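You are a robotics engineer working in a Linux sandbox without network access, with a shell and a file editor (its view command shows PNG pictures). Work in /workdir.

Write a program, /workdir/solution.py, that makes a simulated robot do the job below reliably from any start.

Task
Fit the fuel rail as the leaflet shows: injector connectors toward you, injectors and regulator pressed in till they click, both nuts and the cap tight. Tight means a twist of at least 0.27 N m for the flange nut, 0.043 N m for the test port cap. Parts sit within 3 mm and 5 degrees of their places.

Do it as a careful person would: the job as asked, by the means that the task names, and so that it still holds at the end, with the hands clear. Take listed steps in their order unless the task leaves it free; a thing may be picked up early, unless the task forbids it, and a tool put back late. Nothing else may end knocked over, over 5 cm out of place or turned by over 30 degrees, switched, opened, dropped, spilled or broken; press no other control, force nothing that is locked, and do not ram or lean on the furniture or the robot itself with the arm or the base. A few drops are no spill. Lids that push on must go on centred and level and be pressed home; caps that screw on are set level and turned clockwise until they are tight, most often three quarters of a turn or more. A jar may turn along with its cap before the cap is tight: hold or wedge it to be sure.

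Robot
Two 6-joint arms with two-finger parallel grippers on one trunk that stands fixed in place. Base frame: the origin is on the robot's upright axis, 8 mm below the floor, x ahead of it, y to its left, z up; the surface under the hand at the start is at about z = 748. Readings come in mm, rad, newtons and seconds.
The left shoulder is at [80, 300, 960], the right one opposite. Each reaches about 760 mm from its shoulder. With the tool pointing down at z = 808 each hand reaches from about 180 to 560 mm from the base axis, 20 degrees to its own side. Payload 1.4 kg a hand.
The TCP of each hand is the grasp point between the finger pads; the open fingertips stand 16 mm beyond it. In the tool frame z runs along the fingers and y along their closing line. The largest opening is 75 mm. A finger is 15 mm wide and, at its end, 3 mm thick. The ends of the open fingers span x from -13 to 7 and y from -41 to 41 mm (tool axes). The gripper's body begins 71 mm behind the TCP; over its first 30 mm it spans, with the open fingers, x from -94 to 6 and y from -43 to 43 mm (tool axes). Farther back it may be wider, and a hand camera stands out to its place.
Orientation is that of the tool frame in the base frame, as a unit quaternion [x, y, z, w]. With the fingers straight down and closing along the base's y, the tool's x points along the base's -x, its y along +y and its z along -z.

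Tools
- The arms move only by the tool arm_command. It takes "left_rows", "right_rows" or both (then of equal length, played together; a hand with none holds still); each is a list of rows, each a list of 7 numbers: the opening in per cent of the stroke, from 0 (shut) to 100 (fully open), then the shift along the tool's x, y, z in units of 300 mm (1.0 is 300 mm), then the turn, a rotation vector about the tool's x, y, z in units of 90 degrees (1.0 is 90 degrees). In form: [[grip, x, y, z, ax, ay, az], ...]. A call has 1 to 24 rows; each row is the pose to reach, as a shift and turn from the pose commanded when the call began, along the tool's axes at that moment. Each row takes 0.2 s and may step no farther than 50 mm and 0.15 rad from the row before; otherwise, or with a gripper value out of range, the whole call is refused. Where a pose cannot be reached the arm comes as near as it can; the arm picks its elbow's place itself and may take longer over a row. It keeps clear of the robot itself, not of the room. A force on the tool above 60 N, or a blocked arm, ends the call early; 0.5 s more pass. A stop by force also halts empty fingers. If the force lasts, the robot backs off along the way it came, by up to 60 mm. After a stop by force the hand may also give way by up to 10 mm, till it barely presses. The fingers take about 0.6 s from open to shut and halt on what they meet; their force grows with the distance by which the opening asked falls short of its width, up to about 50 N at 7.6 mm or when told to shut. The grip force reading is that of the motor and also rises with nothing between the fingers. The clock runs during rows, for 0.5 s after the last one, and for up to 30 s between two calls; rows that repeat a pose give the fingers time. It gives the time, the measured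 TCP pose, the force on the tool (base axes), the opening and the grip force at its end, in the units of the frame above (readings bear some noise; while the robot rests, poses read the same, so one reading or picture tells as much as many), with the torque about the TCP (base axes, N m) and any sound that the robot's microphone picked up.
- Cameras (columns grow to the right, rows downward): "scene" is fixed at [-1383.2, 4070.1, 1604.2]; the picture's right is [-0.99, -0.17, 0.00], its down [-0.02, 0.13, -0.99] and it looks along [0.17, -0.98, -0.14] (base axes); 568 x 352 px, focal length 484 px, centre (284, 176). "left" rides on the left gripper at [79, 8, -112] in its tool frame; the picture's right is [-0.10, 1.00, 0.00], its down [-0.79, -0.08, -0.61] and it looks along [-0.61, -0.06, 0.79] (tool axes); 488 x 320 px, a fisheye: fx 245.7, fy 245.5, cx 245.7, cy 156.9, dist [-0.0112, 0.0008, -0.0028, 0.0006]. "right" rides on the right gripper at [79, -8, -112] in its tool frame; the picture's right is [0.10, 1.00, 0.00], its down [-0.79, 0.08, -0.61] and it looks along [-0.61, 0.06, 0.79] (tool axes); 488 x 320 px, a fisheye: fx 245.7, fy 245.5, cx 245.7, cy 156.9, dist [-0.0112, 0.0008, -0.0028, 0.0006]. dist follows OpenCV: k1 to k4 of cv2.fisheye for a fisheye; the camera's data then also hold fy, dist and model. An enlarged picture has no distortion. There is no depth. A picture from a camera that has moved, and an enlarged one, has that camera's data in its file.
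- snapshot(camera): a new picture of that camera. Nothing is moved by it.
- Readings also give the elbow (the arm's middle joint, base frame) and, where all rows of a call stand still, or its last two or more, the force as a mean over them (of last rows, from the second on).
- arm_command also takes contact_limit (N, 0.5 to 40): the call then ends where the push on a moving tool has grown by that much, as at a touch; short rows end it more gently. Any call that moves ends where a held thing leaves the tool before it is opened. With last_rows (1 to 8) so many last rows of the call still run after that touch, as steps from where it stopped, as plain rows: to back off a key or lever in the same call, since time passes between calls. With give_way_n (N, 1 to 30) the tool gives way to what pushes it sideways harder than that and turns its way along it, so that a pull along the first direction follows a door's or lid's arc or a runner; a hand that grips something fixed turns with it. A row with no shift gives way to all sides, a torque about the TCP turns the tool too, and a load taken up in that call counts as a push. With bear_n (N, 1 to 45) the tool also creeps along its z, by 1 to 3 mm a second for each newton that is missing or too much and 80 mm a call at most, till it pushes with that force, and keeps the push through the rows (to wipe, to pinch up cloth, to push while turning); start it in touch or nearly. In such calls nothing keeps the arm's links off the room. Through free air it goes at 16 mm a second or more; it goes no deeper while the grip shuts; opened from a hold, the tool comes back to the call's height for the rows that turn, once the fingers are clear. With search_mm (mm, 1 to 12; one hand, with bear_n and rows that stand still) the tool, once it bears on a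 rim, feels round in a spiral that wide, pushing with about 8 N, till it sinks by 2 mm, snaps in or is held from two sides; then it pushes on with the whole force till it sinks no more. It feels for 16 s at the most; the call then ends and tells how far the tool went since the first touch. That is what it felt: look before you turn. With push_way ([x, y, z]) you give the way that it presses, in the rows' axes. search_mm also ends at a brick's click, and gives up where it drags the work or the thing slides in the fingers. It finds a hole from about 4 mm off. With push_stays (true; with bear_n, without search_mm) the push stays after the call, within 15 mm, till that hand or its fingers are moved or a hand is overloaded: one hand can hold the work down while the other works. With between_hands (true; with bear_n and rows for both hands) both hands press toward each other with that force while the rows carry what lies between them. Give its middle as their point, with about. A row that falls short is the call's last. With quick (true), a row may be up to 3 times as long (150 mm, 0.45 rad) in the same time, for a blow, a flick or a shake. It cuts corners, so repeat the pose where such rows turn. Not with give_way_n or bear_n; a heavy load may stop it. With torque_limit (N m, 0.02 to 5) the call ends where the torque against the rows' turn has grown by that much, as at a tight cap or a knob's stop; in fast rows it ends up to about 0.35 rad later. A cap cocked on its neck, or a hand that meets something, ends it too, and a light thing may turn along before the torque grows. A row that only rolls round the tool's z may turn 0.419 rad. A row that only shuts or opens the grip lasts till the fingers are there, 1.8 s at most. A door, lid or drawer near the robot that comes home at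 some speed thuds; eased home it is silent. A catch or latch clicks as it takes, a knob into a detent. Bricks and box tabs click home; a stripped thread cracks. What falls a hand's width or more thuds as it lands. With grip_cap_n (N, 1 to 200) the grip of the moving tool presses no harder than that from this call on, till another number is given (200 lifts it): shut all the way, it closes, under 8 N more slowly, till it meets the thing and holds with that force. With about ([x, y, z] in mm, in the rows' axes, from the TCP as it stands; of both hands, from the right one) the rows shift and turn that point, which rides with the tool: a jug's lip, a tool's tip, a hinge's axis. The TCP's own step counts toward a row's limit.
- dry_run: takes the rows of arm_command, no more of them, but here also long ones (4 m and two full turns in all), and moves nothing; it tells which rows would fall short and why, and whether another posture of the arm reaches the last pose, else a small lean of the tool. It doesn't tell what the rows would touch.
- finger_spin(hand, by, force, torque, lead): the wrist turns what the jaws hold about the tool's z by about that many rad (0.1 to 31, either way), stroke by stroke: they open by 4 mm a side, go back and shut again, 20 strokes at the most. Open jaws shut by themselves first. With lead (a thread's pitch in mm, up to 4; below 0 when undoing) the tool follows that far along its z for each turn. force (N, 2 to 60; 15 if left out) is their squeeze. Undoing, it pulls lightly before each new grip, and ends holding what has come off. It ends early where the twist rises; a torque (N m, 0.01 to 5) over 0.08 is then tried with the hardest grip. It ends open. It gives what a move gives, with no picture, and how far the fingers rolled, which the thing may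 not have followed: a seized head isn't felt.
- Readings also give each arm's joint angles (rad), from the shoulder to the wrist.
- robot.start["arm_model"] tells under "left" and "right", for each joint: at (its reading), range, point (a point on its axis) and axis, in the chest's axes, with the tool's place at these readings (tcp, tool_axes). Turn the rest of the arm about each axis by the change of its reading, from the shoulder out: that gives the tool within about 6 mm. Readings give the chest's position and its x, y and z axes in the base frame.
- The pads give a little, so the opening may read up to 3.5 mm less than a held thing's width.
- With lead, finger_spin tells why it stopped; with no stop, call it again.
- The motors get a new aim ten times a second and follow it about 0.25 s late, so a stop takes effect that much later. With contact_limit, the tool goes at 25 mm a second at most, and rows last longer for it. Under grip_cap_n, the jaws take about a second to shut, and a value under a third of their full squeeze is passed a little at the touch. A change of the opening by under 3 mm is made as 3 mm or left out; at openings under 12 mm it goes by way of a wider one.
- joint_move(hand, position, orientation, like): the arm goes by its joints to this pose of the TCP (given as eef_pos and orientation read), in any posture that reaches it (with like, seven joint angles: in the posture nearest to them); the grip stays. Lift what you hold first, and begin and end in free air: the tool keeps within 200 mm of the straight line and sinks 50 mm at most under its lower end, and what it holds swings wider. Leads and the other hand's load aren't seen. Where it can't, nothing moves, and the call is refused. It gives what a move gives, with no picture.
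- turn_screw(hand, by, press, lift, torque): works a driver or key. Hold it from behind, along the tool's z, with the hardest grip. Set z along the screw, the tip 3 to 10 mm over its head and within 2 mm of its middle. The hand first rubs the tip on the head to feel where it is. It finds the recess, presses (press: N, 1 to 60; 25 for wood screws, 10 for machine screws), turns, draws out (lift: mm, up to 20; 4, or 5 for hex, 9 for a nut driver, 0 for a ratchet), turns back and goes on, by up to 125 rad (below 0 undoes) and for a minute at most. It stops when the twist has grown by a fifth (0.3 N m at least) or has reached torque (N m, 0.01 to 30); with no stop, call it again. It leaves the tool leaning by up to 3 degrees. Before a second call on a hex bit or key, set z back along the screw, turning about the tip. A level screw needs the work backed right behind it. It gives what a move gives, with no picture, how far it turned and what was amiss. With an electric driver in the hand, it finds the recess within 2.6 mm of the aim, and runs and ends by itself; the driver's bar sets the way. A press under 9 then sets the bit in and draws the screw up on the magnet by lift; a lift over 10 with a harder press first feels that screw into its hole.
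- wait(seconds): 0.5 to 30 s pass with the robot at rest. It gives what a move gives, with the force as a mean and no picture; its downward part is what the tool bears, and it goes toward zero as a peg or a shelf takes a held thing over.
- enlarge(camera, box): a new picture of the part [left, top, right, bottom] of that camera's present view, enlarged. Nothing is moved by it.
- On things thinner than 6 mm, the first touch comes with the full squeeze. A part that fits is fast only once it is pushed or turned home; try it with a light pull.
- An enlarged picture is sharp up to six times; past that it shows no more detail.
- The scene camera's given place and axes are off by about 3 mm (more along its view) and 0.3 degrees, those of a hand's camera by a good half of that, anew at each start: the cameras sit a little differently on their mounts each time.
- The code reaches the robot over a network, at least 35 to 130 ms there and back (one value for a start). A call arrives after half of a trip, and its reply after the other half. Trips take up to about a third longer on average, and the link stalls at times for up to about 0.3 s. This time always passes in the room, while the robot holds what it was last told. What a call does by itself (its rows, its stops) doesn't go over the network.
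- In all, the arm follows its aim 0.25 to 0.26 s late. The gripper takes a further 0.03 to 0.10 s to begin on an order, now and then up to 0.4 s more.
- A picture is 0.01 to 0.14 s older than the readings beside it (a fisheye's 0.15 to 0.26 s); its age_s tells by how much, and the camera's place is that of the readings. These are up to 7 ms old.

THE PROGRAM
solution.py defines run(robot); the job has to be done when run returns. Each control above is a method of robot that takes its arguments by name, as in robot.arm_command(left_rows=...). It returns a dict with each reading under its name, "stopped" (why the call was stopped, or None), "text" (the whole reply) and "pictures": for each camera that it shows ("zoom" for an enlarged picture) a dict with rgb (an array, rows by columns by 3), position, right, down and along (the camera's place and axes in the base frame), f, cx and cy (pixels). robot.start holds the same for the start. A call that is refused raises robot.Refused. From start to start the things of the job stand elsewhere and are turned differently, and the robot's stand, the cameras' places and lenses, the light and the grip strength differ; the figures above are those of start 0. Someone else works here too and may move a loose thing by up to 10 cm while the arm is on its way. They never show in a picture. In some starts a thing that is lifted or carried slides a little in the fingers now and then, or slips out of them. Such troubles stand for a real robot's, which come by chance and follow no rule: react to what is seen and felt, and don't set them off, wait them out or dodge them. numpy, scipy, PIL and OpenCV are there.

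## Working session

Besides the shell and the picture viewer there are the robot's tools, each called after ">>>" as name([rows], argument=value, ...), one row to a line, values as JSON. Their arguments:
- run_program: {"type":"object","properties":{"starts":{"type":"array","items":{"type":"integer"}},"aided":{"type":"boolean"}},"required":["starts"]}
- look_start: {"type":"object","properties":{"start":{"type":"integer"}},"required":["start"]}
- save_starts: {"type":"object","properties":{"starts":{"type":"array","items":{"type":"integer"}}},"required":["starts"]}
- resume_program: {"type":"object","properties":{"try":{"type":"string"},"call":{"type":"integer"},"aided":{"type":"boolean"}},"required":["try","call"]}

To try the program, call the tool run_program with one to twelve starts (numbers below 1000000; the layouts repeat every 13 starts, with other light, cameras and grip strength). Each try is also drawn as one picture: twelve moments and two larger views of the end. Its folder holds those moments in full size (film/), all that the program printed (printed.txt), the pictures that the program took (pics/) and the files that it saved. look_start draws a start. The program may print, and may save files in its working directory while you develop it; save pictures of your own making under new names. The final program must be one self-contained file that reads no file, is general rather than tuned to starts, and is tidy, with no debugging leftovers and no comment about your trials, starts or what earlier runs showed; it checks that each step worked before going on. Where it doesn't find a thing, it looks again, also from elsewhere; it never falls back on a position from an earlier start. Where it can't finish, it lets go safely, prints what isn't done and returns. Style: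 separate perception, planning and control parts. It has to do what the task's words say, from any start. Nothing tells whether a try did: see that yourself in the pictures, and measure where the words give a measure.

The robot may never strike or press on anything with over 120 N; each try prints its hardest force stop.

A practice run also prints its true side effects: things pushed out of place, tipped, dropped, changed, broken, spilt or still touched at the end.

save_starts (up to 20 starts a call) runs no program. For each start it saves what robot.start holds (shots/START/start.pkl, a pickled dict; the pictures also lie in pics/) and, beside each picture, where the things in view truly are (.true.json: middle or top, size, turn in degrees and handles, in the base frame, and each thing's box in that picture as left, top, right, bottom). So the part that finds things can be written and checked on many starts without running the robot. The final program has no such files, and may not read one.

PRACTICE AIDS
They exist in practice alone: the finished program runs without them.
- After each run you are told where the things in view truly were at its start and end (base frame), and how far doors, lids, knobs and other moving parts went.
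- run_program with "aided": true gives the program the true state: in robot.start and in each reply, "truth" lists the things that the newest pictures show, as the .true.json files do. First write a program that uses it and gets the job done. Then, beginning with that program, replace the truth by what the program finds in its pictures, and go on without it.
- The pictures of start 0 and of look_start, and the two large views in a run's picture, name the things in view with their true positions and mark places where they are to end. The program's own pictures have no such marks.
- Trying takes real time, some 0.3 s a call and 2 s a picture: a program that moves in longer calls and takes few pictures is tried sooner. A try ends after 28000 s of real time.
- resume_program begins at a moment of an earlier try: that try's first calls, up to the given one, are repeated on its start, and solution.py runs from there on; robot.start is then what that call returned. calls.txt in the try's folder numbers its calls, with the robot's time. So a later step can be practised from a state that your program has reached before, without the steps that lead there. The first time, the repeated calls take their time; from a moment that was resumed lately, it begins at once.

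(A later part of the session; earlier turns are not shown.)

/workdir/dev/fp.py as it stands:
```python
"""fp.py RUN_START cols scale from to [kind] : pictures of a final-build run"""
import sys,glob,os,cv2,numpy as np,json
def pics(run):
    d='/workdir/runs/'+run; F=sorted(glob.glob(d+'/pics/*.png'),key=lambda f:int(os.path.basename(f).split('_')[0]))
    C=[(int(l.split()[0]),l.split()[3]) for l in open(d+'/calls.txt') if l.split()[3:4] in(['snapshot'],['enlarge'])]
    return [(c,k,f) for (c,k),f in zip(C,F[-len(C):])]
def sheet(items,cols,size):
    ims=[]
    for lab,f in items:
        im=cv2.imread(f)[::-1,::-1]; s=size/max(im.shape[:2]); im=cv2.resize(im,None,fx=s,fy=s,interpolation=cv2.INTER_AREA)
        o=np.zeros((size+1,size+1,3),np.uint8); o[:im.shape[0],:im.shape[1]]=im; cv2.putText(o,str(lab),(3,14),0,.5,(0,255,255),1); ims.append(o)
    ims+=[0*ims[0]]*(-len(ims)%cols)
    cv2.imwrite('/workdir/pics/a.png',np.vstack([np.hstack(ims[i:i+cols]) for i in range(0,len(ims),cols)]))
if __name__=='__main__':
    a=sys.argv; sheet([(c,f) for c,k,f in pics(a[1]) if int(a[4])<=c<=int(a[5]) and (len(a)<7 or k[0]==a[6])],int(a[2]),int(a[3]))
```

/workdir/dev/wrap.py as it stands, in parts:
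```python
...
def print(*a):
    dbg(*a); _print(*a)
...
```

>>> run_program(starts=[162,163,164,165,166,167,168,169,170,171])

```text
start 162: the program ran to its end; ended at 2788 s after 1243 calls; force stops 0; side effects: none; picture: runs/074_start162/film.png
truly, at the start (base frame, mm): injector seal middle [431.0, 266.0, 778.0], turned -93.0 degrees; injector seal middle [488.0, 263.0, 778.0], turned -93.0 degrees; fuel rail middle [352.0, -77.0, 769.0], turned -94.0 degrees; rail spacer middle [446.0, -305.0, 778.0], turned -100.0 degrees; rail spacer middle [502.0, -315.0, 778.0], turned -100.0 degrees; green injector middle [454.0, 39.0, 758.0], turned -152.0 degrees; green injector middle [505.0, 120.0, 766.0], turned 82.0 degrees; green injector middle [522.0, 341.0, 757.0], turned 72.0 degrees; flange nut middle [435.0, -365.0, 770.0], turned -100.0 degrees; flange nut middle [491.0, -375.0, 770.0], turned -100.0 degrees; pressure regulator middle [664.0, -186.0, 766.0], turned -14.0 degrees; test port cap middle [552.0, -385.0, 774.0], turned -100.0 degrees; injector block middle [514.0, 228.0, 760.0], turned -93.0 degrees; rail parts block middle [524.0, -350.0, 761.0], turned -100.0 degrees
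truly, at the end (base frame, mm): injector seal middle [514.0, -185.0, 815.0], turned -168.0 degrees; injector seal middle [519.0, -105.0, 815.0], turned 176.0 degrees; injector seal middle [531.0, 56.0, 815.0], turned -139.0 degrees; injector seal middle [525.0, -25.0, 815.0], turned -123.0 degrees; fuel rail middle [543.0, -56.0, 882.0], turned -94.0 degrees; rail spacer middle [556.0, -148.0, 861.0], turned -48.0 degrees; rail spacer middle [569.0, 14.0, 861.0], turned -34.0 degrees; green injector middle [518.0, -24.0, 838.0], turned -94.0 degrees; green injector middle [512.0, -104.0, 838.0], turned -94.0 degrees; green injector middle [523.0, 57.0, 838.0], turned -95.0 degrees; green injector middle [506.0, -185.0, 838.0], turned -94.0 degrees; flange nut middle [556.0, -148.0, 881.0], turned 157.0 degrees; flange nut middle [568.0, 13.0, 881.0], turned 143.0 degrees; pressure regulator middle [511.0, -207.0, 917.0], turned 164.0 degrees; test port cap middle [532.0, 77.0, 903.0], turned 100.0 degrees; nut driver middle [466.0, -514.0, 817.0], turned -130.0 degrees
The fuel rail is fitted.

start 163: the program ran to its end; ended at 4071 s after 1662 calls; force stops 0; side effects: none; picture: runs/074_start163/film.png
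truly, at the start (base frame, mm): injector seal middle [378.0, 291.0, 772.0], turned -85.0 degrees; injector seal middle [437.0, 296.0, 772.0], turned -85.0 degrees; injector seal middle [496.0, 302.0, 772.0], turned -85.0 degrees; injector seal middle [555.0, 307.0, 772.0], turned -85.0 degrees; fuel rail middle [414.0, -12.0, 763.0], turned -80.0 degrees; rail spacer middle [407.0, -294.0, 772.0], turned -82.0 degrees; rail spacer middle [466.0, -285.0, 772.0], turned -82.0 degrees; green injector middle [521.0, 186.0, 750.0], turned 90.0 degrees; green injector middle [660.0, 177.0, 750.0], turned -110.0 degrees; green injector middle [490.0, 363.0, 750.0], turned -150.0 degrees; green injector middle [381.0, 385.0, 750.0], turned 115.0 degrees; flange nut middle [416.0, -356.0, 764.0], turned -82.0 degrees; flange nut middle [475.0, -348.0, 764.0], turned -82.0 degrees; pressure regulator middle [679.0, -117.0, 758.0], turned 39.0 degrees; test port cap middle [538.0, -339.0, 768.0], turned -82.0 degrees; rail parts block middle [500.0, -312.0, 754.0], turned -82.0 degrees
truly, at the end (base frame, mm): injector seal middle [520.0, 104.0, 810.0], turned -175.0 degrees; injector seal middle [543.0, -146.0, 810.0], turned -79.0 degrees; injector seal middle [535.0, -63.0, 810.0], turned -83.0 degrees; injector seal middle [527.0, 20.0, 810.0], turned -96.0 degrees; fuel rail middle [550.0, -9.0, 880.0], turned -85.0 degrees; rail spacer middle [564.0, 66.0, 858.0], turned -70.0 degrees; green injector middle [526.0, -64.0, 834.0], turned -85.0 degrees; green injector middle [534.0, -147.0, 834.0], turned -85.0 degrees; green injector middle [519.0, 20.0, 834.0], turned -85.0 degrees; green injector middle [511.0, 103.0, 834.0], turned -85.0 degrees; flange nut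 middle [580.0, -101.0, 879.0], turned -59.0 degrees; flange nut middle [565.0, 66.0, 879.0], turned -37.0 degrees; pressure regulator middle [945.0, -388.0, 759.0], turned 94.0 degrees; test port cap middle [518.0, 126.0, 902.0], turned -75.0 degrees; nut driver middle [546.0, -472.0, 812.0], turned -87.0 degrees; rail parts block middle [500.0, -312.0, 754.0], turned -82.0 degrees
Not fitted: 1 regulator

start 164: the program ran to its end; ended at 2929 s after 1264 calls; force stops 0; side effects: none; picture: runs/074_start164/film.png
truly, at the start (base frame, mm): injector seal middle [392.0, 172.0, 771.0], turned -92.0 degrees; injector seal middle [449.0, 171.0, 771.0], turned -92.0 degrees; injector seal middle [506.0, 169.0, 771.0], turned -92.0 degrees; injector seal middle [563.0, 168.0, 771.0], turned -92.0 degrees; fuel rail middle [374.0, -123.0, 762.0], turned -100.0 degrees; rail spacer middle [349.0, -365.0, 771.0], turned -93.0 degrees; rail spacer middle [406.0, -368.0, 771.0], turned -93.0 degrees; green injector middle [606.0, 50.0, 750.0], turned 103.0 degrees; green injector middle [430.0, 260.0, 750.0], turned 161.0 degrees; green injector middle [637.0, 232.0, 750.0], turned 109.0 degrees; flange nut middle [346.0, -426.0, 763.0], turned -93.0 degrees; flange nut middle [403.0, -428.0, 763.0], turned -93.0 degrees; pressure regulator middle [467.0, -374.0, 774.0], turned -93.0 degrees; test port cap middle [465.0, -431.0, 767.0], turned -93.0 degrees; rail parts block middle [433.0, -399.0, 754.0], turned -93.0 degrees; injector block middle [476.0, 137.0, 753.0], turned -92.0 degrees
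truly, at the end (base frame, mm): injector seal middle [502.0, -276.0, 808.0], turned -75.0 degrees; injector seal middle [504.0, -195.0, 808.0], turned -91.0 degrees; injector seal middle [508.0, -34.0, 808.0], turned -77.0 degrees; injector seal middle [506.0, -114.0, 808.0], turned -89.0 degrees; fuel rail middle [525.0, -145.0, 875.0], turned -91.0 degrees; rail spacer middle [544.0, -235.0, 854.0], turned 88.0 degrees; rail spacer middle [548.0, -75.0, 854.0], turned -107.0 degrees; green injector middle [496.0, -194.0, 831.0], turned -91.0 degrees; green injector middle [494.0, -275.0, 831.0], turned -92.0 degrees; green injector middle [501.0, -33.0, 831.0], turned -91.0 degrees; green injector middle [498.0, -114.0, 831.0], turned -91.0 degrees; flange nut middle [543.0, -236.0, 874.0], turned 133.0 degrees; flange nut middle [547.0, -75.0, 874.0], turned 40.0 degrees; pressure regulator middle [502.0, -297.0, 909.0], turned 134.0 degrees; test port cap middle [509.0, -13.0, 896.0], turned -51.0 degrees; rail parts block middle [433.0, -399.0, 754.0], turned -93.0 degrees
The fuel rail is fitted.

start 165: the program ran to its end; ended at 2919 s after 1238 calls; force stops 0; side effects: none; picture: runs/074_start165/film.png
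truly, at the start (base frame, mm): injector seal middle [334.0, 389.0, 765.0], turned -104.0 degrees; injector seal middle [389.0, 375.0, 765.0], turned -104.0 degrees; injector seal middle [444.0, 362.0, 765.0], turned -104.0 degrees; injector seal middle [498.0, 348.0, 765.0], turned -104.0 degrees; fuel rail middle [358.0, 47.0, 757.0], turned -83.0 degrees; rail spacer middle [445.0, -245.0, 766.0], turned -84.0 degrees; rail spacer middle [501.0, -240.0, 766.0], turned -84.0 degrees; green injector middle [288.0, 458.0, 744.0], turned -171.0 degrees; green injector middle [606.0, 213.0, 744.0], turned -22.0 degrees; green injector middle [481.0, 238.0, 745.0], turned 87.0 degrees; green injector middle [353.0, 501.0, 744.0], turned 121.0 degrees; flange nut middle [451.0, -305.0, 758.0], turned -84.0 degrees; flange nut middle [507.0, -300.0, 758.0], turned -84.0 degrees; pressure regulator middle [597.0, -180.0, 752.0], turned -141.0 degrees; test port cap middle [568.0, -293.0, 761.0], turned -84.0 degrees; injector block middle [408.0, 336.0, 748.0], turned -104.0 degrees
truly, at the end (base frame, mm): injector seal middle [470.0, 73.0, 802.0], turned 66.0 degrees; injector seal middle [485.0, -86.0, 802.0], turned -84.0 degrees; injector seal middle [478.0, -7.0, 802.0], turned -54.0 degrees; fuel rail middle [493.0, 45.0, 868.0], turned -85.0 degrees; green injector middle [455.0, 152.0, 825.0], turned -85.0 degrees; green injector middle [470.0, -8.0, 825.0], turned -84.0 degrees; green injector middle [478.0, -87.0, 825.0], turned -84.0 degrees; green injector middle [463.0, 72.0, 825.0], turned -84.0 degrees; flange nut middle [521.0, -43.0, 867.0], turned -142.0 degrees; pressure regulator middle [487.0, -108.0, 903.0], turned -64.0 degrees; nut driver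 middle [464.0, -421.0, 804.0], turned -109.0 degrees; injector block middle [408.0, 336.0, 748.0], turned -104.0 degrees; nut driver stand middle [464.0, -421.0, 751.0], turned -109.0 degrees; rail parts block middle [533.0, -267.0, 748.0], turned -84.0 degrees
The fuel rail is fitted.

start 166: the program ran to its end; ended at 2450 s after 1105 calls; force stops 0; side effects: none; picture: runs/074_start166/film.png
truly, at the start (base frame, mm): injector seal middle [372.0, 353.0, 765.0], turned -92.0 degrees; injector seal middle [436.0, 351.0, 765.0], turned -92.0 degrees; injector seal middle [500.0, 350.0, 765.0], turned -92.0 degrees; injector seal middle [564.0, 348.0, 765.0], turned -92.0 degrees; fuel rail middle [378.0, -21.0, 756.0], turned -89.0 degrees; rail spacer middle [372.0, -288.0, 766.0], turned -85.0 degrees; rail spacer middle [436.0, -282.0, 766.0], turned -85.0 degrees; green injector middle [430.0, 68.0, 748.0], turned 180.0 degrees; green injector middle [650.0, 144.0, 744.0], turned 18.0 degrees; green injector middle [290.0, 253.0, 742.0], turned 151.0 degrees; green injector middle [449.0, 204.0, 743.0], turned -39.0 degrees; flange nut middle [379.0, -356.0, 757.0], turned -85.0 degrees; flange nut middle [442.0, -350.0, 757.0], turned -85.0 degrees; pressure regulator middle [444.0, -74.0, 759.0], turned 90.0 degrees; test port cap middle [512.0, -344.0, 761.0], turned -85.0 degrees; injector block middle [467.0, 313.0, 745.0], turned -92.0 degrees
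truly, at the end (base frame, mm): injector seal middle [505.0, -164.0, 807.0], turned -119.0 degrees; injector seal middle [499.0, 108.0, 807.0], turned 152.0 degrees; injector seal middle [503.0, -74.0, 807.0], turned -103.0 degrees; injector seal middle [501.0, 17.0, 807.0], turned -104.0 degrees; fuel rail middle [524.0, -17.0, 882.0], turned -89.0 degrees; rail spacer middle [549.0, -119.0, 859.0], turned 168.0 degrees; rail spacer middle [545.0, 64.0, 859.0], turned -89.0 degrees; green injector middle [490.0, 107.0, 833.0], turned -88.0 degrees; green injector middle [492.0, 17.0, 833.0], turned -90.0 degrees; green injector middle [497.0, -165.0, 833.0], turned -88.0 degrees; green injector middle [494.0, -74.0, 833.0], turned -89.0 degrees; flange nut middle [549.0, -118.0, 881.0], turned 39.0 degrees; flange nut middle [545.0, 63.0, 881.0], turned 25.0 degrees; pressure regulator middle [506.0, -190.0, 921.0], turned -66.0 degrees; test port cap middle [498.0, 131.0, 906.0], turned -65.0 degrees; nut driver middle [526.0, -487.0, 809.0], turned -92.0 degrees
The fuel rail is fitted.

start 167: the program ran to its end; ended at 2594 s after 1161 calls; force stops 0; side effects: none; picture: runs/074_start167/film.png
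truly, at the start (base frame, mm): injector seal middle [364.0, 364.0, 773.0], turned -89.0 degrees; injector seal middle [422.0, 365.0, 773.0], turned -89.0 degrees; injector seal middle [480.0, 366.0, 773.0], turned -89.0 degrees; injector seal middle [539.0, 368.0, 773.0], turned -89.0 degrees; fuel rail middle [409.0, 11.0, 764.0], turned -73.0 degrees; rail spacer middle [444.0, -248.0, 774.0], turned -92.0 degrees; rail spacer middle [502.0, -251.0, 774.0], turned -92.0 degrees; green injector middle [476.0, 253.0, 752.0], turned 59.0 degrees; green injector middle [638.0, 370.0, 752.0], turned -137.0 degrees; flange nut middle [441.0, -310.0, 765.0], turned -92.0 degrees; flange nut middle [499.0, -313.0, 765.0], turned -92.0 degrees; pressure regulator middle [596.0, -147.0, 768.0], turned 142.0 degrees; test port cap middle [562.0, -315.0, 769.0], turned -92.0 degrees; injector block middle [452.0, 332.0, 755.0], turned -89.0 degrees; nut driver middle [622.0, -448.0, 813.0], turned -58.0 degrees; rail parts block middle [530.0, -283.0, 756.0], turned -92.0 degrees
truly, at the end (base frame, mm): injector seal middle [522.0, 137.0, 811.0], turned 168.0 degrees; injector seal middle [538.0, -110.0, 811.0], turned -115.0 degrees; injector seal middle [528.0, 54.0, 811.0], turned -146.0 degrees; injector seal middle [533.0, -28.0, 811.0], turned -103.0 degrees; fuel rail middle [550.0, 26.0, 879.0], turned -86.0 degrees; rail spacer middle [566.0, 98.0, 858.0], turned -38.0 degrees; rail spacer middle [576.0, -66.0, 858.0], turned -71.0 degrees; green injector middle [514.0, 136.0, 835.0], turned -86.0 degrees; green injector middle [519.0, 54.0, 835.0], turned -87.0 degrees; green injector middle [530.0, -111.0, 835.0], turned -86.0 degrees; green injector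 middle [525.0, -28.0, 835.0], turned -86.0 degrees; flange nut middle [565.0, 98.0, 878.0], turned -174.0 degrees; flange nut middle [576.0, -66.0, 878.0], turned 178.0 degrees; pressure regulator middle [540.0, -131.0, 915.0], turned -90.0 degrees; injector block middle [452.0, 332.0, 755.0], turned -89.0 degrees; nut driver middle [622.0, -448.0, 813.0], turned -58.0 degrees
The fuel rail is fitted.

start 168: the program ran to its end; ended at 2530 s after 1125 calls; force stops 0; side effects: none; picture: runs/074_start168/film.png
truly, at the start (base frame, mm): injector seal middle [374.0, 297.0, 768.0], turned -85.0 degrees; injector seal middle [436.0, 303.0, 768.0], turned -85.0 degrees; injector seal middle [499.0, 309.0, 768.0], turned -85.0 degrees; injector seal middle [561.0, 314.0, 768.0], turned -85.0 degrees; fuel rail middle [405.0, -17.0, 759.0], turned -85.0 degrees; rail spacer middle [424.0, -285.0, 769.0], turned -85.0 degrees; rail spacer middle [487.0, -279.0, 769.0], turned -85.0 degrees; green injector middle [316.0, 31.0, 745.0], turned 160.0 degrees; green injector middle [623.0, 378.0, 745.0], turned -115.0 degrees; green injector middle [504.0, 368.0, 745.0], turned -94.0 degrees; green injector middle [425.0, 400.0, 745.0], turned -24.0 degrees; flange nut middle [430.0, -352.0, 760.0], turned -85.0 degrees; flange nut middle [493.0, -346.0, 760.0], turned -85.0 degrees; pressure regulator middle [599.0, -193.0, 762.0], turned -109.0 degrees; test port cap middle [561.0, -340.0, 764.0], turned -85.0 degrees; nut driver middle [520.0, -462.0, 811.0], turned -105.0 degrees
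truly, at the end (base frame, mm): injector seal middle [518.0, 117.0, 809.0], turned 170.0 degrees; injector seal middle [543.0, -149.0, 809.0], turned -100.0 degrees; injector seal middle [535.0, -61.0, 809.0], turned -128.0 degrees; injector seal middle [526.0, 28.0, 809.0], turned -138.0 degrees; fuel rail middle [551.0, -4.0, 883.0], turned -85.0 degrees; green injector middle [510.0, 116.0, 834.0], turned -84.0 degrees; green injector middle [518.0, 27.0, 834.0], turned -85.0 degrees; green injector middle [526.0, -62.0, 834.0], turned -85.0 degrees; green injector middle [534.0, -150.0, 834.0], turned -85.0 degrees; flange nut middle [566.0, 76.0, 882.0], turned -170.0 degrees; flange nut middle [582.0, -101.0, 882.0], turned 180.0 degrees; pressure regulator middle [545.0, -174.0, 921.0], turned 156.0 degrees; nut driver middle [520.0, -462.0, 811.0], turned -105.0 degrees; nut driver stand middle [520.0, -462.0, 752.0], turned -105.0 degrees; injector block middle [471.0, 269.0, 749.0], turned -85.0 degrees; rail parts block middle [521.0, -310.0, 749.0], turned -85.0 degrees
The fuel rail is fitted.

start 169: the program ran to its end; ended at 3699 s after 1492 calls; force stops 0; side effects: none; picture: runs/074_start169/film.png
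truly, at the start (base frame, mm): injector seal middle [384.0, 270.0, 783.0], turned -88.0 degrees; injector seal middle [448.0, 273.0, 783.0], turned -88.0 degrees; injector seal middle [512.0, 275.0, 783.0], turned -88.0 degrees; injector seal middle [576.0, 277.0, 783.0], turned -88.0 degrees; fuel rail middle [411.0, -49.0, 773.0], turned -85.0 degrees; rail spacer middle [414.0, -302.0, 783.0], turned -87.0 degrees; rail spacer middle [478.0, -300.0, 783.0], turned -87.0 degrees; green injector middle [506.0, 384.0, 759.0], turned 47.0 degrees; green injector middle [664.0, 381.0, 759.0], turned 116.0 degrees; green injector middle [684.0, 211.0, 759.0], turned -59.0 degrees; flange nut middle [417.0, -371.0, 774.0], turned -87.0 degrees; flange nut middle [481.0, -368.0, 774.0], turned -87.0 degrees; pressure regulator middle [384.0, -466.0, 768.0], turned 94.0 degrees; test port cap middle [550.0, -365.0, 778.0], turned -87.0 degrees; injector block middle [482.0, 236.0, 763.0], turned -88.0 degrees; rail parts block middle [511.0, -332.0, 763.0], turned -87.0 degrees
truly, at the end (base frame, mm): injector seal middle [531.0, -188.0, 824.0], turned -118.0 degrees; injector seal middle [520.0, 84.0, 824.0], turned 151.0 degrees; injector seal middle [527.0, -98.0, 824.0], turned -118.0 degrees; injector seal middle [524.0, -6.0, 824.0], turned -117.0 degrees; fuel rail middle [547.0, -40.0, 900.0], turned -88.0 degrees; green injector middle [521.0, -189.0, 850.0], turned -88.0 degrees; green injector middle [511.0, 84.0, 850.0], turned -89.0 degrees; green injector middle [518.0, -98.0, 850.0], turned -87.0 degrees; green injector middle [514.0, -7.0, 850.0], turned -88.0 degrees; flange nut middle [573.0, -141.0, 899.0], turned -148.0 degrees; flange nut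 middle [566.0, 40.0, 899.0], turned -143.0 degrees; pressure regulator middle [531.0, -213.0, 939.0], turned 153.0 degrees; nut driver middle [555.0, -497.0, 826.0], turned -66.0 degrees; rail parts block middle [511.0, -332.0, 763.0], turned -87.0 degrees; nut driver stand middle [555.0, -497.0, 767.0], turned -66.0 degrees; injector block middle [482.0, 236.0, 763.0], turned -88.0 degrees
The fuel rail is fitted.

start 170: the program ran to its end; ended at 2732 s after 1148 calls; force stops 0; side effects: none; picture: runs/074_start170/film.png
truly, at the start (base frame, mm): injector seal middle [285.0, 106.0, 771.0], turned -85.0 degrees; injector seal middle [347.0, 111.0, 771.0], turned -85.0 degrees; injector seal middle [408.0, 116.0, 771.0], turned -85.0 degrees; injector seal middle [469.0, 122.0, 771.0], turned -85.0 degrees; fuel rail middle [313.0, -208.0, 762.0], turned -79.0 degrees; rail spacer middle [261.0, -496.0, 772.0], turned -88.0 degrees; rail spacer middle [322.0, -494.0, 772.0], turned -88.0 degrees; green injector middle [448.0, -65.0, 757.0], turned 136.0 degrees; green injector middle [245.0, 161.0, 749.0], turned -56.0 degrees; green injector middle [554.0, -200.0, 754.0], turned 14.0 degrees; green injector middle [527.0, 129.0, 749.0], turned 172.0 degrees; flange nut middle [263.0, -562.0, 763.0], turned -88.0 degrees; flange nut middle [324.0, -560.0, 763.0], turned -88.0 degrees; pressure regulator middle [554.0, -412.0, 756.0], turned 4.0 degrees; test port cap middle [391.0, -557.0, 767.0], turned -88.0 degrees; rail parts block middle [354.0, -526.0, 753.0], turned -88.0 degrees
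truly, at the end (base frame, mm): injector seal middle [415.0, -297.0, 811.0], turned -3.0 degrees; injector seal middle [412.0, -383.0, 811.0], turned 41.0 degrees; injector seal middle [418.0, -209.0, 811.0], turned 178.0 degrees; injector seal middle [421.0, -123.0, 811.0], turned -92.0 degrees; fuel rail middle [438.0, -242.0, 883.0], turned -92.0 degrees; rail spacer middle [456.0, -343.0, 861.0], turned -108.0 degrees; rail spacer middle [464.0, -168.0, 861.0], turned -2.0 degrees; green injector middle [413.0, -122.0, 836.0], turned -92.0 degrees; green injector middle [406.0, -296.0, 836.0], turned -92.0 degrees; green injector middle [410.0, -209.0, 836.0], turned -93.0 degrees; green injector middle [403.0, -383.0, 836.0], turned -93.0 degrees; flange nut middle [456.0, -342.0, 882.0], turned 176.0 degrees; flange nut middle [463.0, -168.0, 882.0], turned 110.0 degrees; pressure regulator middle [410.0, -406.0, 921.0], turned 134.0 degrees; test port cap middle [423.0, -99.0, 906.0], turned -103.0 degrees; rail parts block middle [354.0, -526.0, 753.0], turned -88.0 degrees
The fuel rail is fitted.

start 171: the program ran to its end; ended at 4460 s after 1672 calls; force stops 0; side effects: none; picture: runs/074_start171/film.png
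truly, at the start (base frame, mm): injector seal middle [534.0, 359.0, 763.0], turned -77.0 degrees; injector seal middle [589.0, 372.0, 763.0], turned -77.0 degrees; injector seal middle [643.0, 384.0, 763.0], turned -77.0 degrees; fuel rail middle [373.0, 100.0, 755.0], turned -91.0 degrees; rail spacer middle [360.0, -251.0, 764.0], turned -93.0 degrees; rail spacer middle [416.0, -254.0, 764.0], turned -93.0 degrees; green injector middle [468.0, 377.0, 743.0], turned 164.0 degrees; green injector middle [578.0, 92.0, 776.0], turned 178.0 degrees; flange nut middle [357.0, -311.0, 756.0], turned -93.0 degrees; flange nut middle [413.0, -314.0, 756.0], turned -93.0 degrees; pressure regulator middle [495.0, -159.0, 758.0], turned 164.0 degrees; test port cap middle [473.0, -317.0, 760.0], turned -93.0 degrees; rail parts block middle [442.0, -286.0, 747.0], turned -93.0 degrees; nut driver middle [417.0, -436.0, 802.0], turned -93.0 degrees
truly, at the end (base frame, mm): injector seal middle [501.0, -111.0, 800.0], turned -95.0 degrees; injector seal middle [521.0, 126.0, 800.0], turned -21.0 degrees; injector seal middle [514.0, 47.0, 800.0], turned -66.0 degrees; injector seal middle [508.0, -33.0, 800.0], turned 176.0 degrees; fuel rail middle [531.0, 15.0, 866.0], turned -95.0 degrees; rail spacer middle [556.0, 83.0, 846.0], turned -125.0 degrees; green injector middle [513.0, 127.0, 823.0], turned -95.0 degrees; green injector middle [493.0, -111.0, 823.0], turned -96.0 degrees; green injector middle [506.0, 48.0, 823.0], turned -95.0 degrees; green injector middle [500.0, -32.0, 823.0], turned -94.0 degrees; flange nut middle [543.0, -75.0, 865.0], turned 27.0 degrees; flange nut middle [557.0, 83.0, 865.0], turned 12.0 degrees; pressure regulator middle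 [206.0, -70.0, 64.0], turned -168.0 degrees; test port cap middle [523.0, 146.0, 887.0], turned -151.0 degrees; nut driver middle [416.0, -436.0, 802.0], turned -91.0 degrees; nut driver stand middle [416.0, -436.0, 749.0], turned -93.0 degrees
Not fitted: 1 regulator
```

```bash
cd /workdir && python3 - <<'E'
import sys; sys.path.insert(0,'dev')
from fp import *
P=[(c,f) for c,k,f in pics('074_start163') if k[0]=='e' and c>85]
print([c for c,f in P][:70])
sheet(P[:60],10,150); os.rename('pics/a.png','pics/b.png')
P=[(c,f) for c,k,f in pics('074_start171') if k[0]=='e' and c>85]
print([c for c,f in P])
sheet(P[:60],10,150)
E
sed -n 232,330p src/l_job.py
```

```text
[88, 102, 105, 107, 109, 111, 114, 117, 120, 122, 125, 127, 130, 132, 134, 137, 142, 146, 147, 149, 153, 161, 162, 164, 168, 169, 171, 172, 174, 176, 183, 186, 187, 188, 189, 193, 204, 207, 209, 212, 214, 217, 228, 231, 234, 237, 252, 254, 256, 258, 261, 263, 334, 336, 338, 340, 343, 346, 417, 421, 425, 427, 430, 434, 437, 439, 440, 448, 451, 453]
[97, 104, 106, 108, 110, 113, 116, 118, 120, 122, 125, 128, 131, 136, 137, 139, 140, 143, 145, 152, 155, 156, 157, 158, 163, 173, 176, 178, 179, 180, 182, 191, 194, 196, 197, 199, 202, 204, 205, 214, 217, 219, 225, 228, 230, 232, 233, 243, 245, 247, 248, 253, 256, 258, 267, 270, 272, 274, 275, 282, 284, 286, 287, 292, 294, 296, 301, 303, 306, 308, 309, 316, 318, 320, 321, 326, 328, 330, 334, 337, 339, 341, 342, 348, 352, 356, 357, 362, 365, 367, 373, 381, 383, 389, 392, 394, 396, 397, 404, 406, 407, 409, 412, 414, 415, 416, 419, 422, 423, 424, 432, 436, 437, 439, 447, 448, 450, 451, 453, 459, 462, 464, 466, 467, 475, 478, 479, 481, 487, 490, 493, 495, 496, 505, 508, 509, 511, 514, 516, 517, 518, 521, 523, 524, 525, 532, 535, 538, 540, 542, 545, 547, 550, 552, 555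, 557, 560, 562, 565, 566, 568, 572, 575, 578, 580, 581, 589, 592, 593, 595, 598, 600, 601, 602, 605, 608, 609, 610, 618, 621, 622, 625, 626, 628, 631, 632, 635, 639, 640, 642, 644, 646, 648, 650, 653, 660, 662, 666, 668, 670, 672, 675, 677, 682, 685, 686, 687, 688, 690, 692, 694, 699, 702, 704, 705, 709, 710, 719, 723, 724, 726, 732, 735, 738, 740, 741, 752, 756, 758, 762, 765, 767, 769, 770, 777, 779, 781, 785, 787, 790, 792, 793, 801, 804, 806, 810, 812, 815, 817, 818, 819, 820, 833, 836, 838, 844, 847, 849, 851, 852, 862, 863, 864, 870, 871, 878, 879, 884, 885, 891, 892, 898, 899, 905, 906, 912, 913, 918, 919, 925, 926, 932, 933, 938, 939, 945, 946, 952, 953, 960, 961, 969, 970, 976, 977, 991, 992, 995, 997, 1001, 1003, 1005, 1007, 1008, 1018, 1019, 1020, 1026, 1027, 1032, 1033, 1038, 1039, 1047, 1048, 1055, 1056, 1062, 1063, 1070, 1071, 1081, 1082, 1088, 1089, 1096, 1097, 1102, 1103, 1109, 1110, 1115, 1116, 1122, 1123, 1135, 1136, 1147, 1148, 1162, 1163, 1165, 1167, 1172, 1175, 1177, 1179, 1180, 1191, 1192, 1198, 1204, 1210, 1215, 1220, 1225, 1230, 1237, 1242, 1247, 1254, 1261, 1269, 1272, 1273, 1275, 1281, 1288, 1290, 1292, 1298, 1300, 1302, 1304, 1306, 1309, 1311, 1317, 1319, 1321, 1323, 1325, 1327, 1339, 1342, 1344, 1346, 1420, 1424, 1426, 1429, 1432, 1435, 1493, 1496, 1498, 1500, 1503, 1506, 1588, 1590, 1592, 1594, 1596, 1598, 1655, 1657, 1661, 1664, 1667, 1670]

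    def hemmed_in(self, part):
        """Whether a part will be hard to take by the time that its turn has come."""
        world = self.world.with_fitted(('injector',) if part.kind == 'injector' else ('injector', 'rail'))
        return self.taking_cost(part, world) > 2

    def fetch(self, part):
        """Brings a part out into the open, and rather not next to the rail, which may have to be turned round."""
        world = self.world
        berths = [berth for berth in stations(world, part, self.seats(part.kind)[0]) if berth.host is not world.manifold]
        for berth in berths:
            berth.fee += 0.7 * any(rail.distance(berth.mouth[None], 130)[0] < 120 for rail in world.of_kind('rail'))
        self.bring(part, *berths)

    def lay_out(self):
        """Fetches the parts that lie too close to the manifold while there is still room to do so."""
        tries = Counter()
        for _ in range(12):
            parts = [part for part in self.loose(*CLICKING) if self.holder() or tries[part] < 5
                     and self.world.manifold.distance(part.middle[None], 90)[0] < 89 and self.hemmed_in(part)]
            if not parts:
                break
            part = min(parts, key=lambda part: (tries[part], -abs(self.world.manifold.local(part.middle)[1])))
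            dbg('FETCH', part.kind, self.world.manifold.local(part.middle))  #dev
            self.attempt(part, self.fetch)
            tries[part] += 1

    def look_round(self):
        for arm in self.arms.values():
            arm.travel([self.parking(arm)])
        for arm in self.arms.values():
            self.calibrate(arm)
        self.survey()

    def put_back(self, arm):
        self.bring(arm.load.part, Berth(arm.load.part.frame))

    def put_straight_down(self, arm):
        balls = arm.held.balls()
        gap = (balls[:, 2] - balls[:, 3] - self.world.ground(balls[:, :3])[:, 2]).min()
        with suppress(Setback):
            arm.glide(shifted(arm.tool, -max(gap, 0) * Z), pace=4, free=False)
        self.let_go(arm, arm.width + 12)

    def wind_up(self):
        """Lays down what a hand still holds, in the best way that works, and takes both hands clear."""
        for way in (self.put_back, self.put_aside, self.put_straight_down):
            if arm := self.holder():
                with suppress(*TROUBLES):
                    way(arm)
        for arm in self.arms.values():
            with suppress(*TROUBLES):
                self.park(arm)

    def undone(self):
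        counts = {kind: len(seats) - sum(part.kind == kind for part in self.fitted) for kind, seats in SEATS.items()}
        return [f'{count} {kind}' for kind, count in counts.items() if count]


def run(robot):
    job = Job(robot)
    try:
        job.look_round()
        job.lay_out()
        all(job.fit_all(kind) for kind in SEATS)
    except TROUBLES as setback:
        print('Stopped:', setback)
    job.wind_up()
    print('Not fitted: ' + ', '.join(job.undone()) if job.undone() else 'The fuel rail is fitted.')
```

View /workdir/pics/b.png

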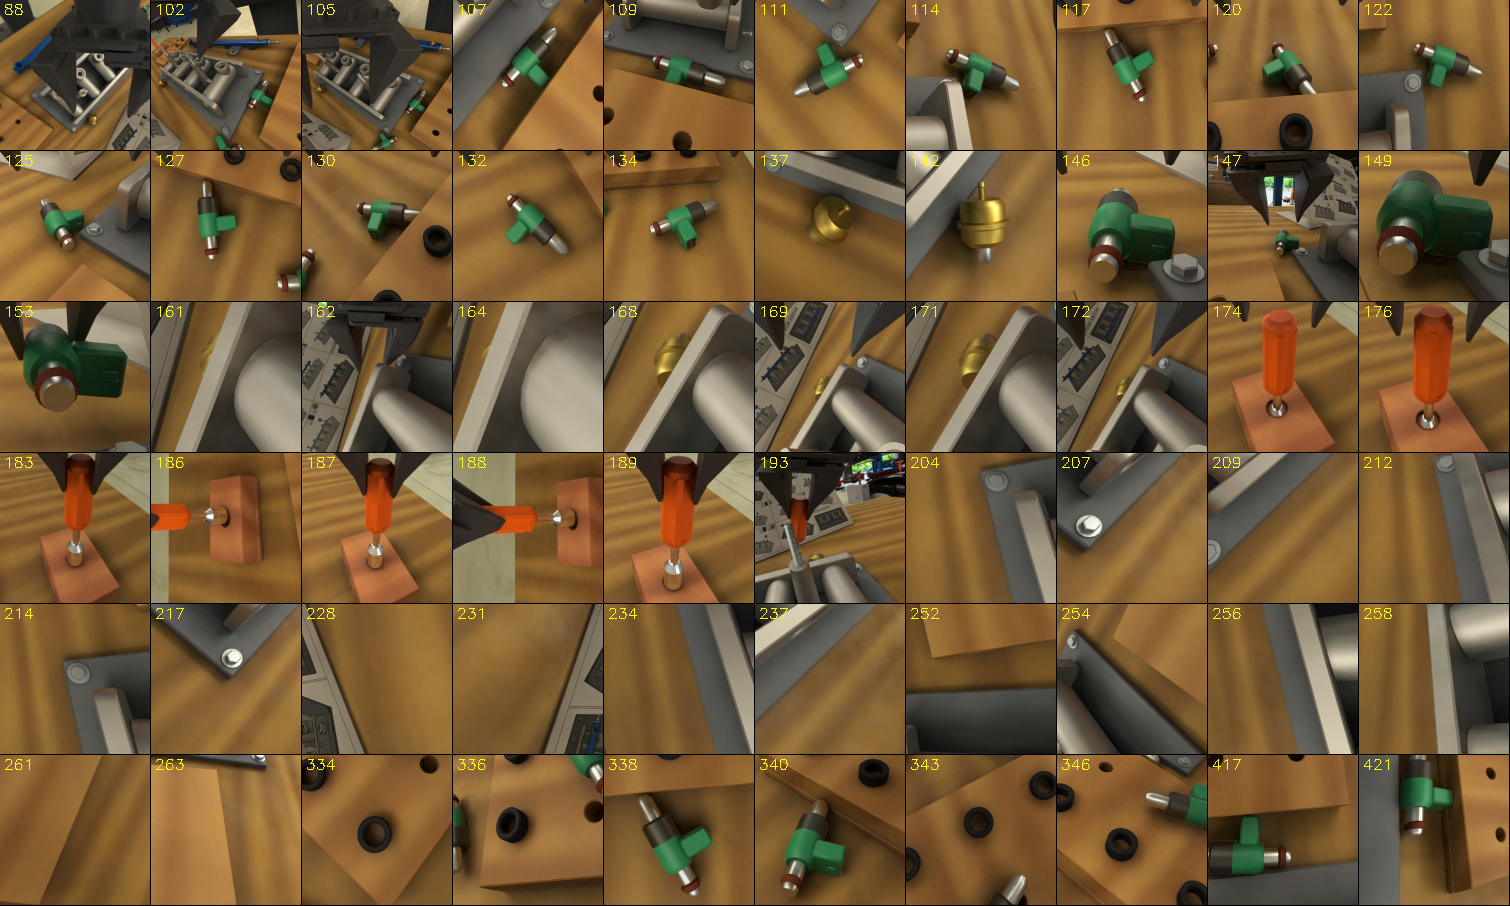

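View /workdir/pics/a.png

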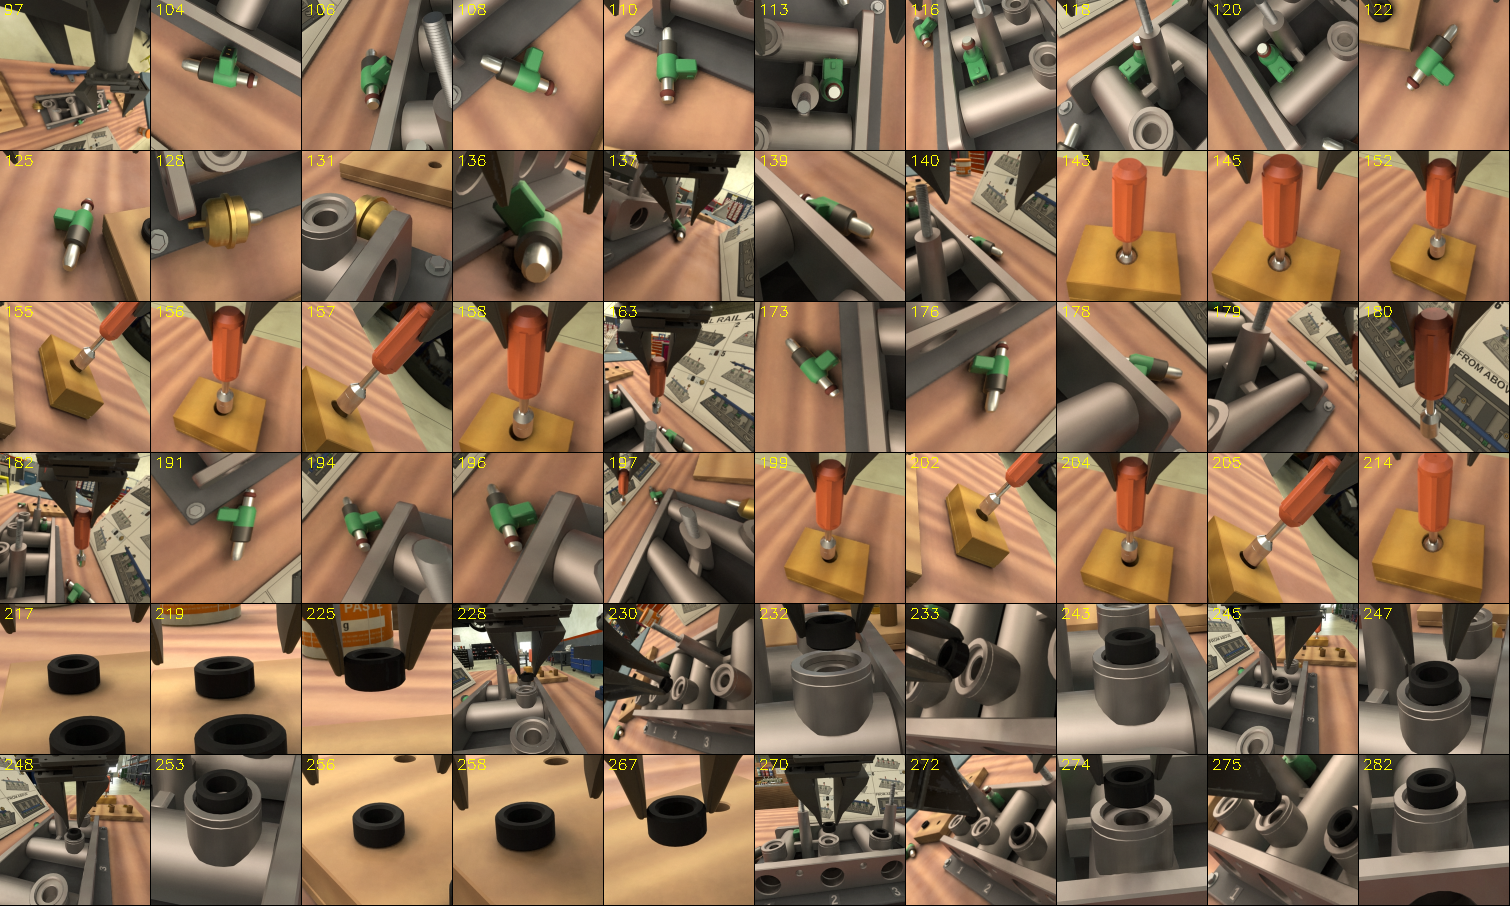

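```bash
cd /workdir && python3 dev/fp.py 074_start171 6 250 1269 1312; sed -n '1270,1292p' runs/074_start171/calls.txt | awk '{printf "%s:%s:%s ",$1,$2,substr($4,1,3)}'; echo; sed -n '190,206p' runs/074_start163/calls.txt | awk '{printf "%s:%s:%s ",$1,$2,substr($4,1,3)}'; echo; python3 - <<'E'
import re
def show(f,names):
    s=open('/workdir/src/'+f+'.py').read()
    for n in names:
        m=re.search(r'^( *)(def|class) '+n+r'\b.*?(?=^\1(def|class|@) |^class |\Z)',s,re.S|re.M); print(m.group(0).rstrip())
show('h_grasping',['Shove','ways_out','plan_shove']); show('k_handling',['shove']); show('l_job',['rake'])
E
```

```text
1270:3211.4:arm 1271:3215.4:arm 1272:3215.5:enl 1273:3215.8:enl 1274:3221.5:arm 1275:3221.6:enl 1276:3223.8:arm 1277:3225.2:arm 1278:3226.4:arm 1279:3228.4:arm 1280:3230.8:arm 1281:3230.8:enl 1282:3237.0:arm 1283:3241.2:arm 1284:3245.4:arm 1285:3246.6:arm 1286:3249.2:arm 1287:3251.7:arm 1288:3251.7:enl 1289:3255.3:arm 1290:3255.3:enl 1291:3261.3:arm 1292:3261.4:enl 
190:522.0:arm 191:526.4:arm 192:531.9:arm 193:532.0:enl 194:534.9:arm 195:538.9:arm 196:541.7:arm 197:546.3:arm 198:546.4:sna 199:550.4:arm 200:554.1:arm 201:554.2:sna 202:566.0:arm 203:569.8:arm 204:569.8:enl 205:576.8:arm 206:582.0:arm 
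class Shove:
    """The best straight push by the nose of the held driver that takes a part some way along a shift."""

    def __init__(self, world, model, frame, part, shift):
        """frame is the driver's pose in the tool frame; the world holds neither the driver nor the part."""
        self.world, self.model, self.part, self.shift = world, model, part, shift
        centre = np.average(part.balls()[:, :3], axis=0, weights=part.balls()[:, 3] ** 3)
        self.floor, self.travel = world.ground(centre[None])[0], np.clip(length(shift) + 12, 30, 65)
        heights = np.arange(DRIVER_NOSE / 2, 110, 8)
        radii = np.interp(heights, (12, 24, 52, 60), (DRIVER_NOSE, 12, 11, 21))
        self.stick = placed(frame, world.scale * (np.outer(heights, [0, 0, 1, 0]) + np.outer(radii, [0, 0, 0, 1])))
        row, self.merit = evolve(self._merits, (-1.7, 0, -2.1, -0.7, -12, 20, 3.5), (1.7, 1.4, 2.1, 0.7, 12, 65, 11), 9)
        self.stops = self._tools(row[None])[:, 0] @ frame
        self.outcome = self.travel * unit(place_of(self.stops[3] - self.stops[1]))

    def _tools(self, rows):
        """Tool poses above the start, at the start, halfway, at the end and above it."""
        swerve, aside, back, height = rows.T[3:, :, None]
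        way = rot(2, swerve[:, 0]) @ unit(self.shift)
        start = self.floor + aside * np.cross(Z, way) - back * way + (height + self.stick[0, 3]) * Z
        run = (self.travel + 7) * way
        noses = np.stack([start + 36 * Z, start, start + run / 2, start + run, start + run - 8 * way + 36 * Z])
        return shifted(pose(axes=pointing(*rows.T[:3])) @ pose(-self.stick[0, :3]), noses)

    def _merits(self, rows):
        tools = self._tools(rows)
        q, margins = self.model.solve(tools)
        merits = margins.min(axis=0) - 1000
        fair = np.flatnonzero(margins.min(axis=0) > JOINT_MARGIN)[:900]
        if len(fair):
            swerve, aside, back, height = rows[fair].T[3:]
            balls = arm_balls(self.model, q[:, fair], np.vstack([padded_hand(27) + [0, 0, 0, 4], self.stick]))
            room = self.world.clearance(balls, self.world.without(), 4).min(axis=0)
            gap = self.world.clearance(placed(tools[:2, fair], self.stick) + [0, 0, 9, 0], [
                self.part.at(shifted(self.part.frame, 9 * Z))], 7).min(axis=0)
            merits[fair] = (room + 0.5 * gap + 8 * np.minimum([room - 1, gap - 3], 0).sum(axis=0) - 3 * swerve ** 2
                            - 0.2 * np.abs(aside) - 0.04 * back - 0.25 * height - reach_cost(margins[:, fair].min(axis=0)))
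        return merits
def ways_out(world, models, part, drift):
    """Straight shifts, with their merits, after which a hand can take a part, however it has turned on the way.

    The part isn't one of the world's things; drift is the way that it has come, and shouldn't go back.
    """
    def ease(shift):
        turns = pose(part.middle + shift, rot(2, np.arange(4) * np.pi / 2 - heading(axis_of(part.frame))))
        return np.mean([Relay(world, models, part.at(frame), []).taking_cost() < 2
                        for frame in turns @ shifted(part.frame, -part.middle)])

    middle, shifts = world.ground(part.middle[None])[0] + 3 * Z, np.arange(0, 401, 10)[:, None, None] * ring_points(1, [0], 72)
    gaps = np.min([thing.distance(middle + shifts.reshape(-1, 3)) for thing in world.solids()], axis=0).reshape(-1, 72)
    free = (np.minimum.accumulate(gaps) > np.clip(gaps[0] - 3, 1, 16)) & (gaps > 26)
    off_edge = world.over_table(middle + shifts, 15) | ((middle + shifts)[..., 0] > 350)
    shifts = shifts[free & off_edge & (length(shifts) > 15)]
    shifts = shifts[summits(shifts, 500 - length(shifts), 24, 90)]
    eases = np.array([ease(shift) for shift in shifts])
    merits = (eases > 0) * (10 + 6 * eases - length(shifts) / 80 - 4 * (shifts @ drift < 0))
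    return [(shifts[index], merits[index]) for index in summits(shifts, merits, 70, 5)]
def plan_shove(world, models, side, driver, frame, part, drift):
    """The first push of the best way out that the driver, held at that frame, can follow to its end; or None."""
    world, options = copy(world), []
    world.things = world.without(part, driver)[1:]
    for shift, merit in ways_out(world, models, part, drift):
        rest = min(length(shift), 35) * unit(shift)
        first, last = (Shove(world, models[side], frame, part.at(shifted(part.frame, shift - way)), way) for way in (shift, rest))
        dbg('  way', shift, '%.1f %.1f %.1f' % (merit, first.merit, last.merit))  #dev
        if first.merit > -3:
            options.append((merit + min(first.merit - 3, 0) + np.clip(last.merit - 4.5, -8, 0), first))
        if first.merit > 2 and last.merit > 4:
            break
    return max(options, key=lambda option: option[0])[1] if options else None
    def shove(self, driver, berth, part, start):
        """Takes the driver from its berth, unless it is in hand, and pushes a part farther from its start."""
        if not (arm := self.holder() or self.draw(driver, berth)):
            return
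        self.check_load(arm, [arm.look(self.outline(arm.held))], 1.5, 5, 0)
        push = plan_shove(self.world, self.calibration.models, arm.side, driver, arm.load.frame, part, part.middle - start)
        if not push:
            raise Setback(f'the {part.kind} cannot be pushed')
        dbg(' shove', self.world.manifold.local(part.middle), push.shift, '%.1f' % push.merit, push.outcome, truly(arm.robot, 'driver', arm.held.middle))  #dev
        self.go_to(arm, self.aim(arm, push.stops[0]))
        with suppress(Setback):
            self.register(arm, self.world.manifold, [arm.look(push.floor[None], 130)], push.floor, spread(2.5, 0.3), 9)
        nose = place_of(arm.load.frame)
        arm.glide(self.aim(arm, push.stops[1]), pace=6, point=nose)
        down = arm.shortfall(nose)[2] > -8
        for stop in push.stops[[3, 4] if down else [0]]:
            dbg('  nose', self.world.manifold.local(arm.held.place), arm.shortfall(nose), arm.force)  #dev
            arm.glide(self.aim(arm, stop), pace=6, point=nose)
        part.frame = shifted(part.frame, 0.8 * down * push.outcome)
        self.find_anew(part)
        if part in self.world.things:
            self.relocate(part)

    @staticmethod
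    def rake(self, part):
        """Pushes a part that is hard to take out into the open with the nut driver, and puts that back."""
        world, start = self.world, part.middle
        for stand, driver in zip(world.of_kind('stand'), world.of_kind('driver')):
            berth = Berth(load_of(stand)[0].frame, 0.0, stand, DRIVER_DEPTH * stand.scale)
            outcomes = Counter()
            while (outcomes[True] < MOST_SHOVES and outcomes[False] < 4 and {part, driver} <= set(world.things)
                   and self.taking_cost(part, world) > 1.3 + 0.1 * outcomes[True]):
                outcomes[self.attempt(driver, self.shove, berth, part, start)] += 1
            for _ in range(MOST_ATTEMPTS):
                astray = self.holder() or driver in world.things and not berth.holds(driver)
                if astray and not self.attempt(driver, self.bring, berth):
                    with suppress(*TROUBLES):
                        self.follow_host(berth)
```

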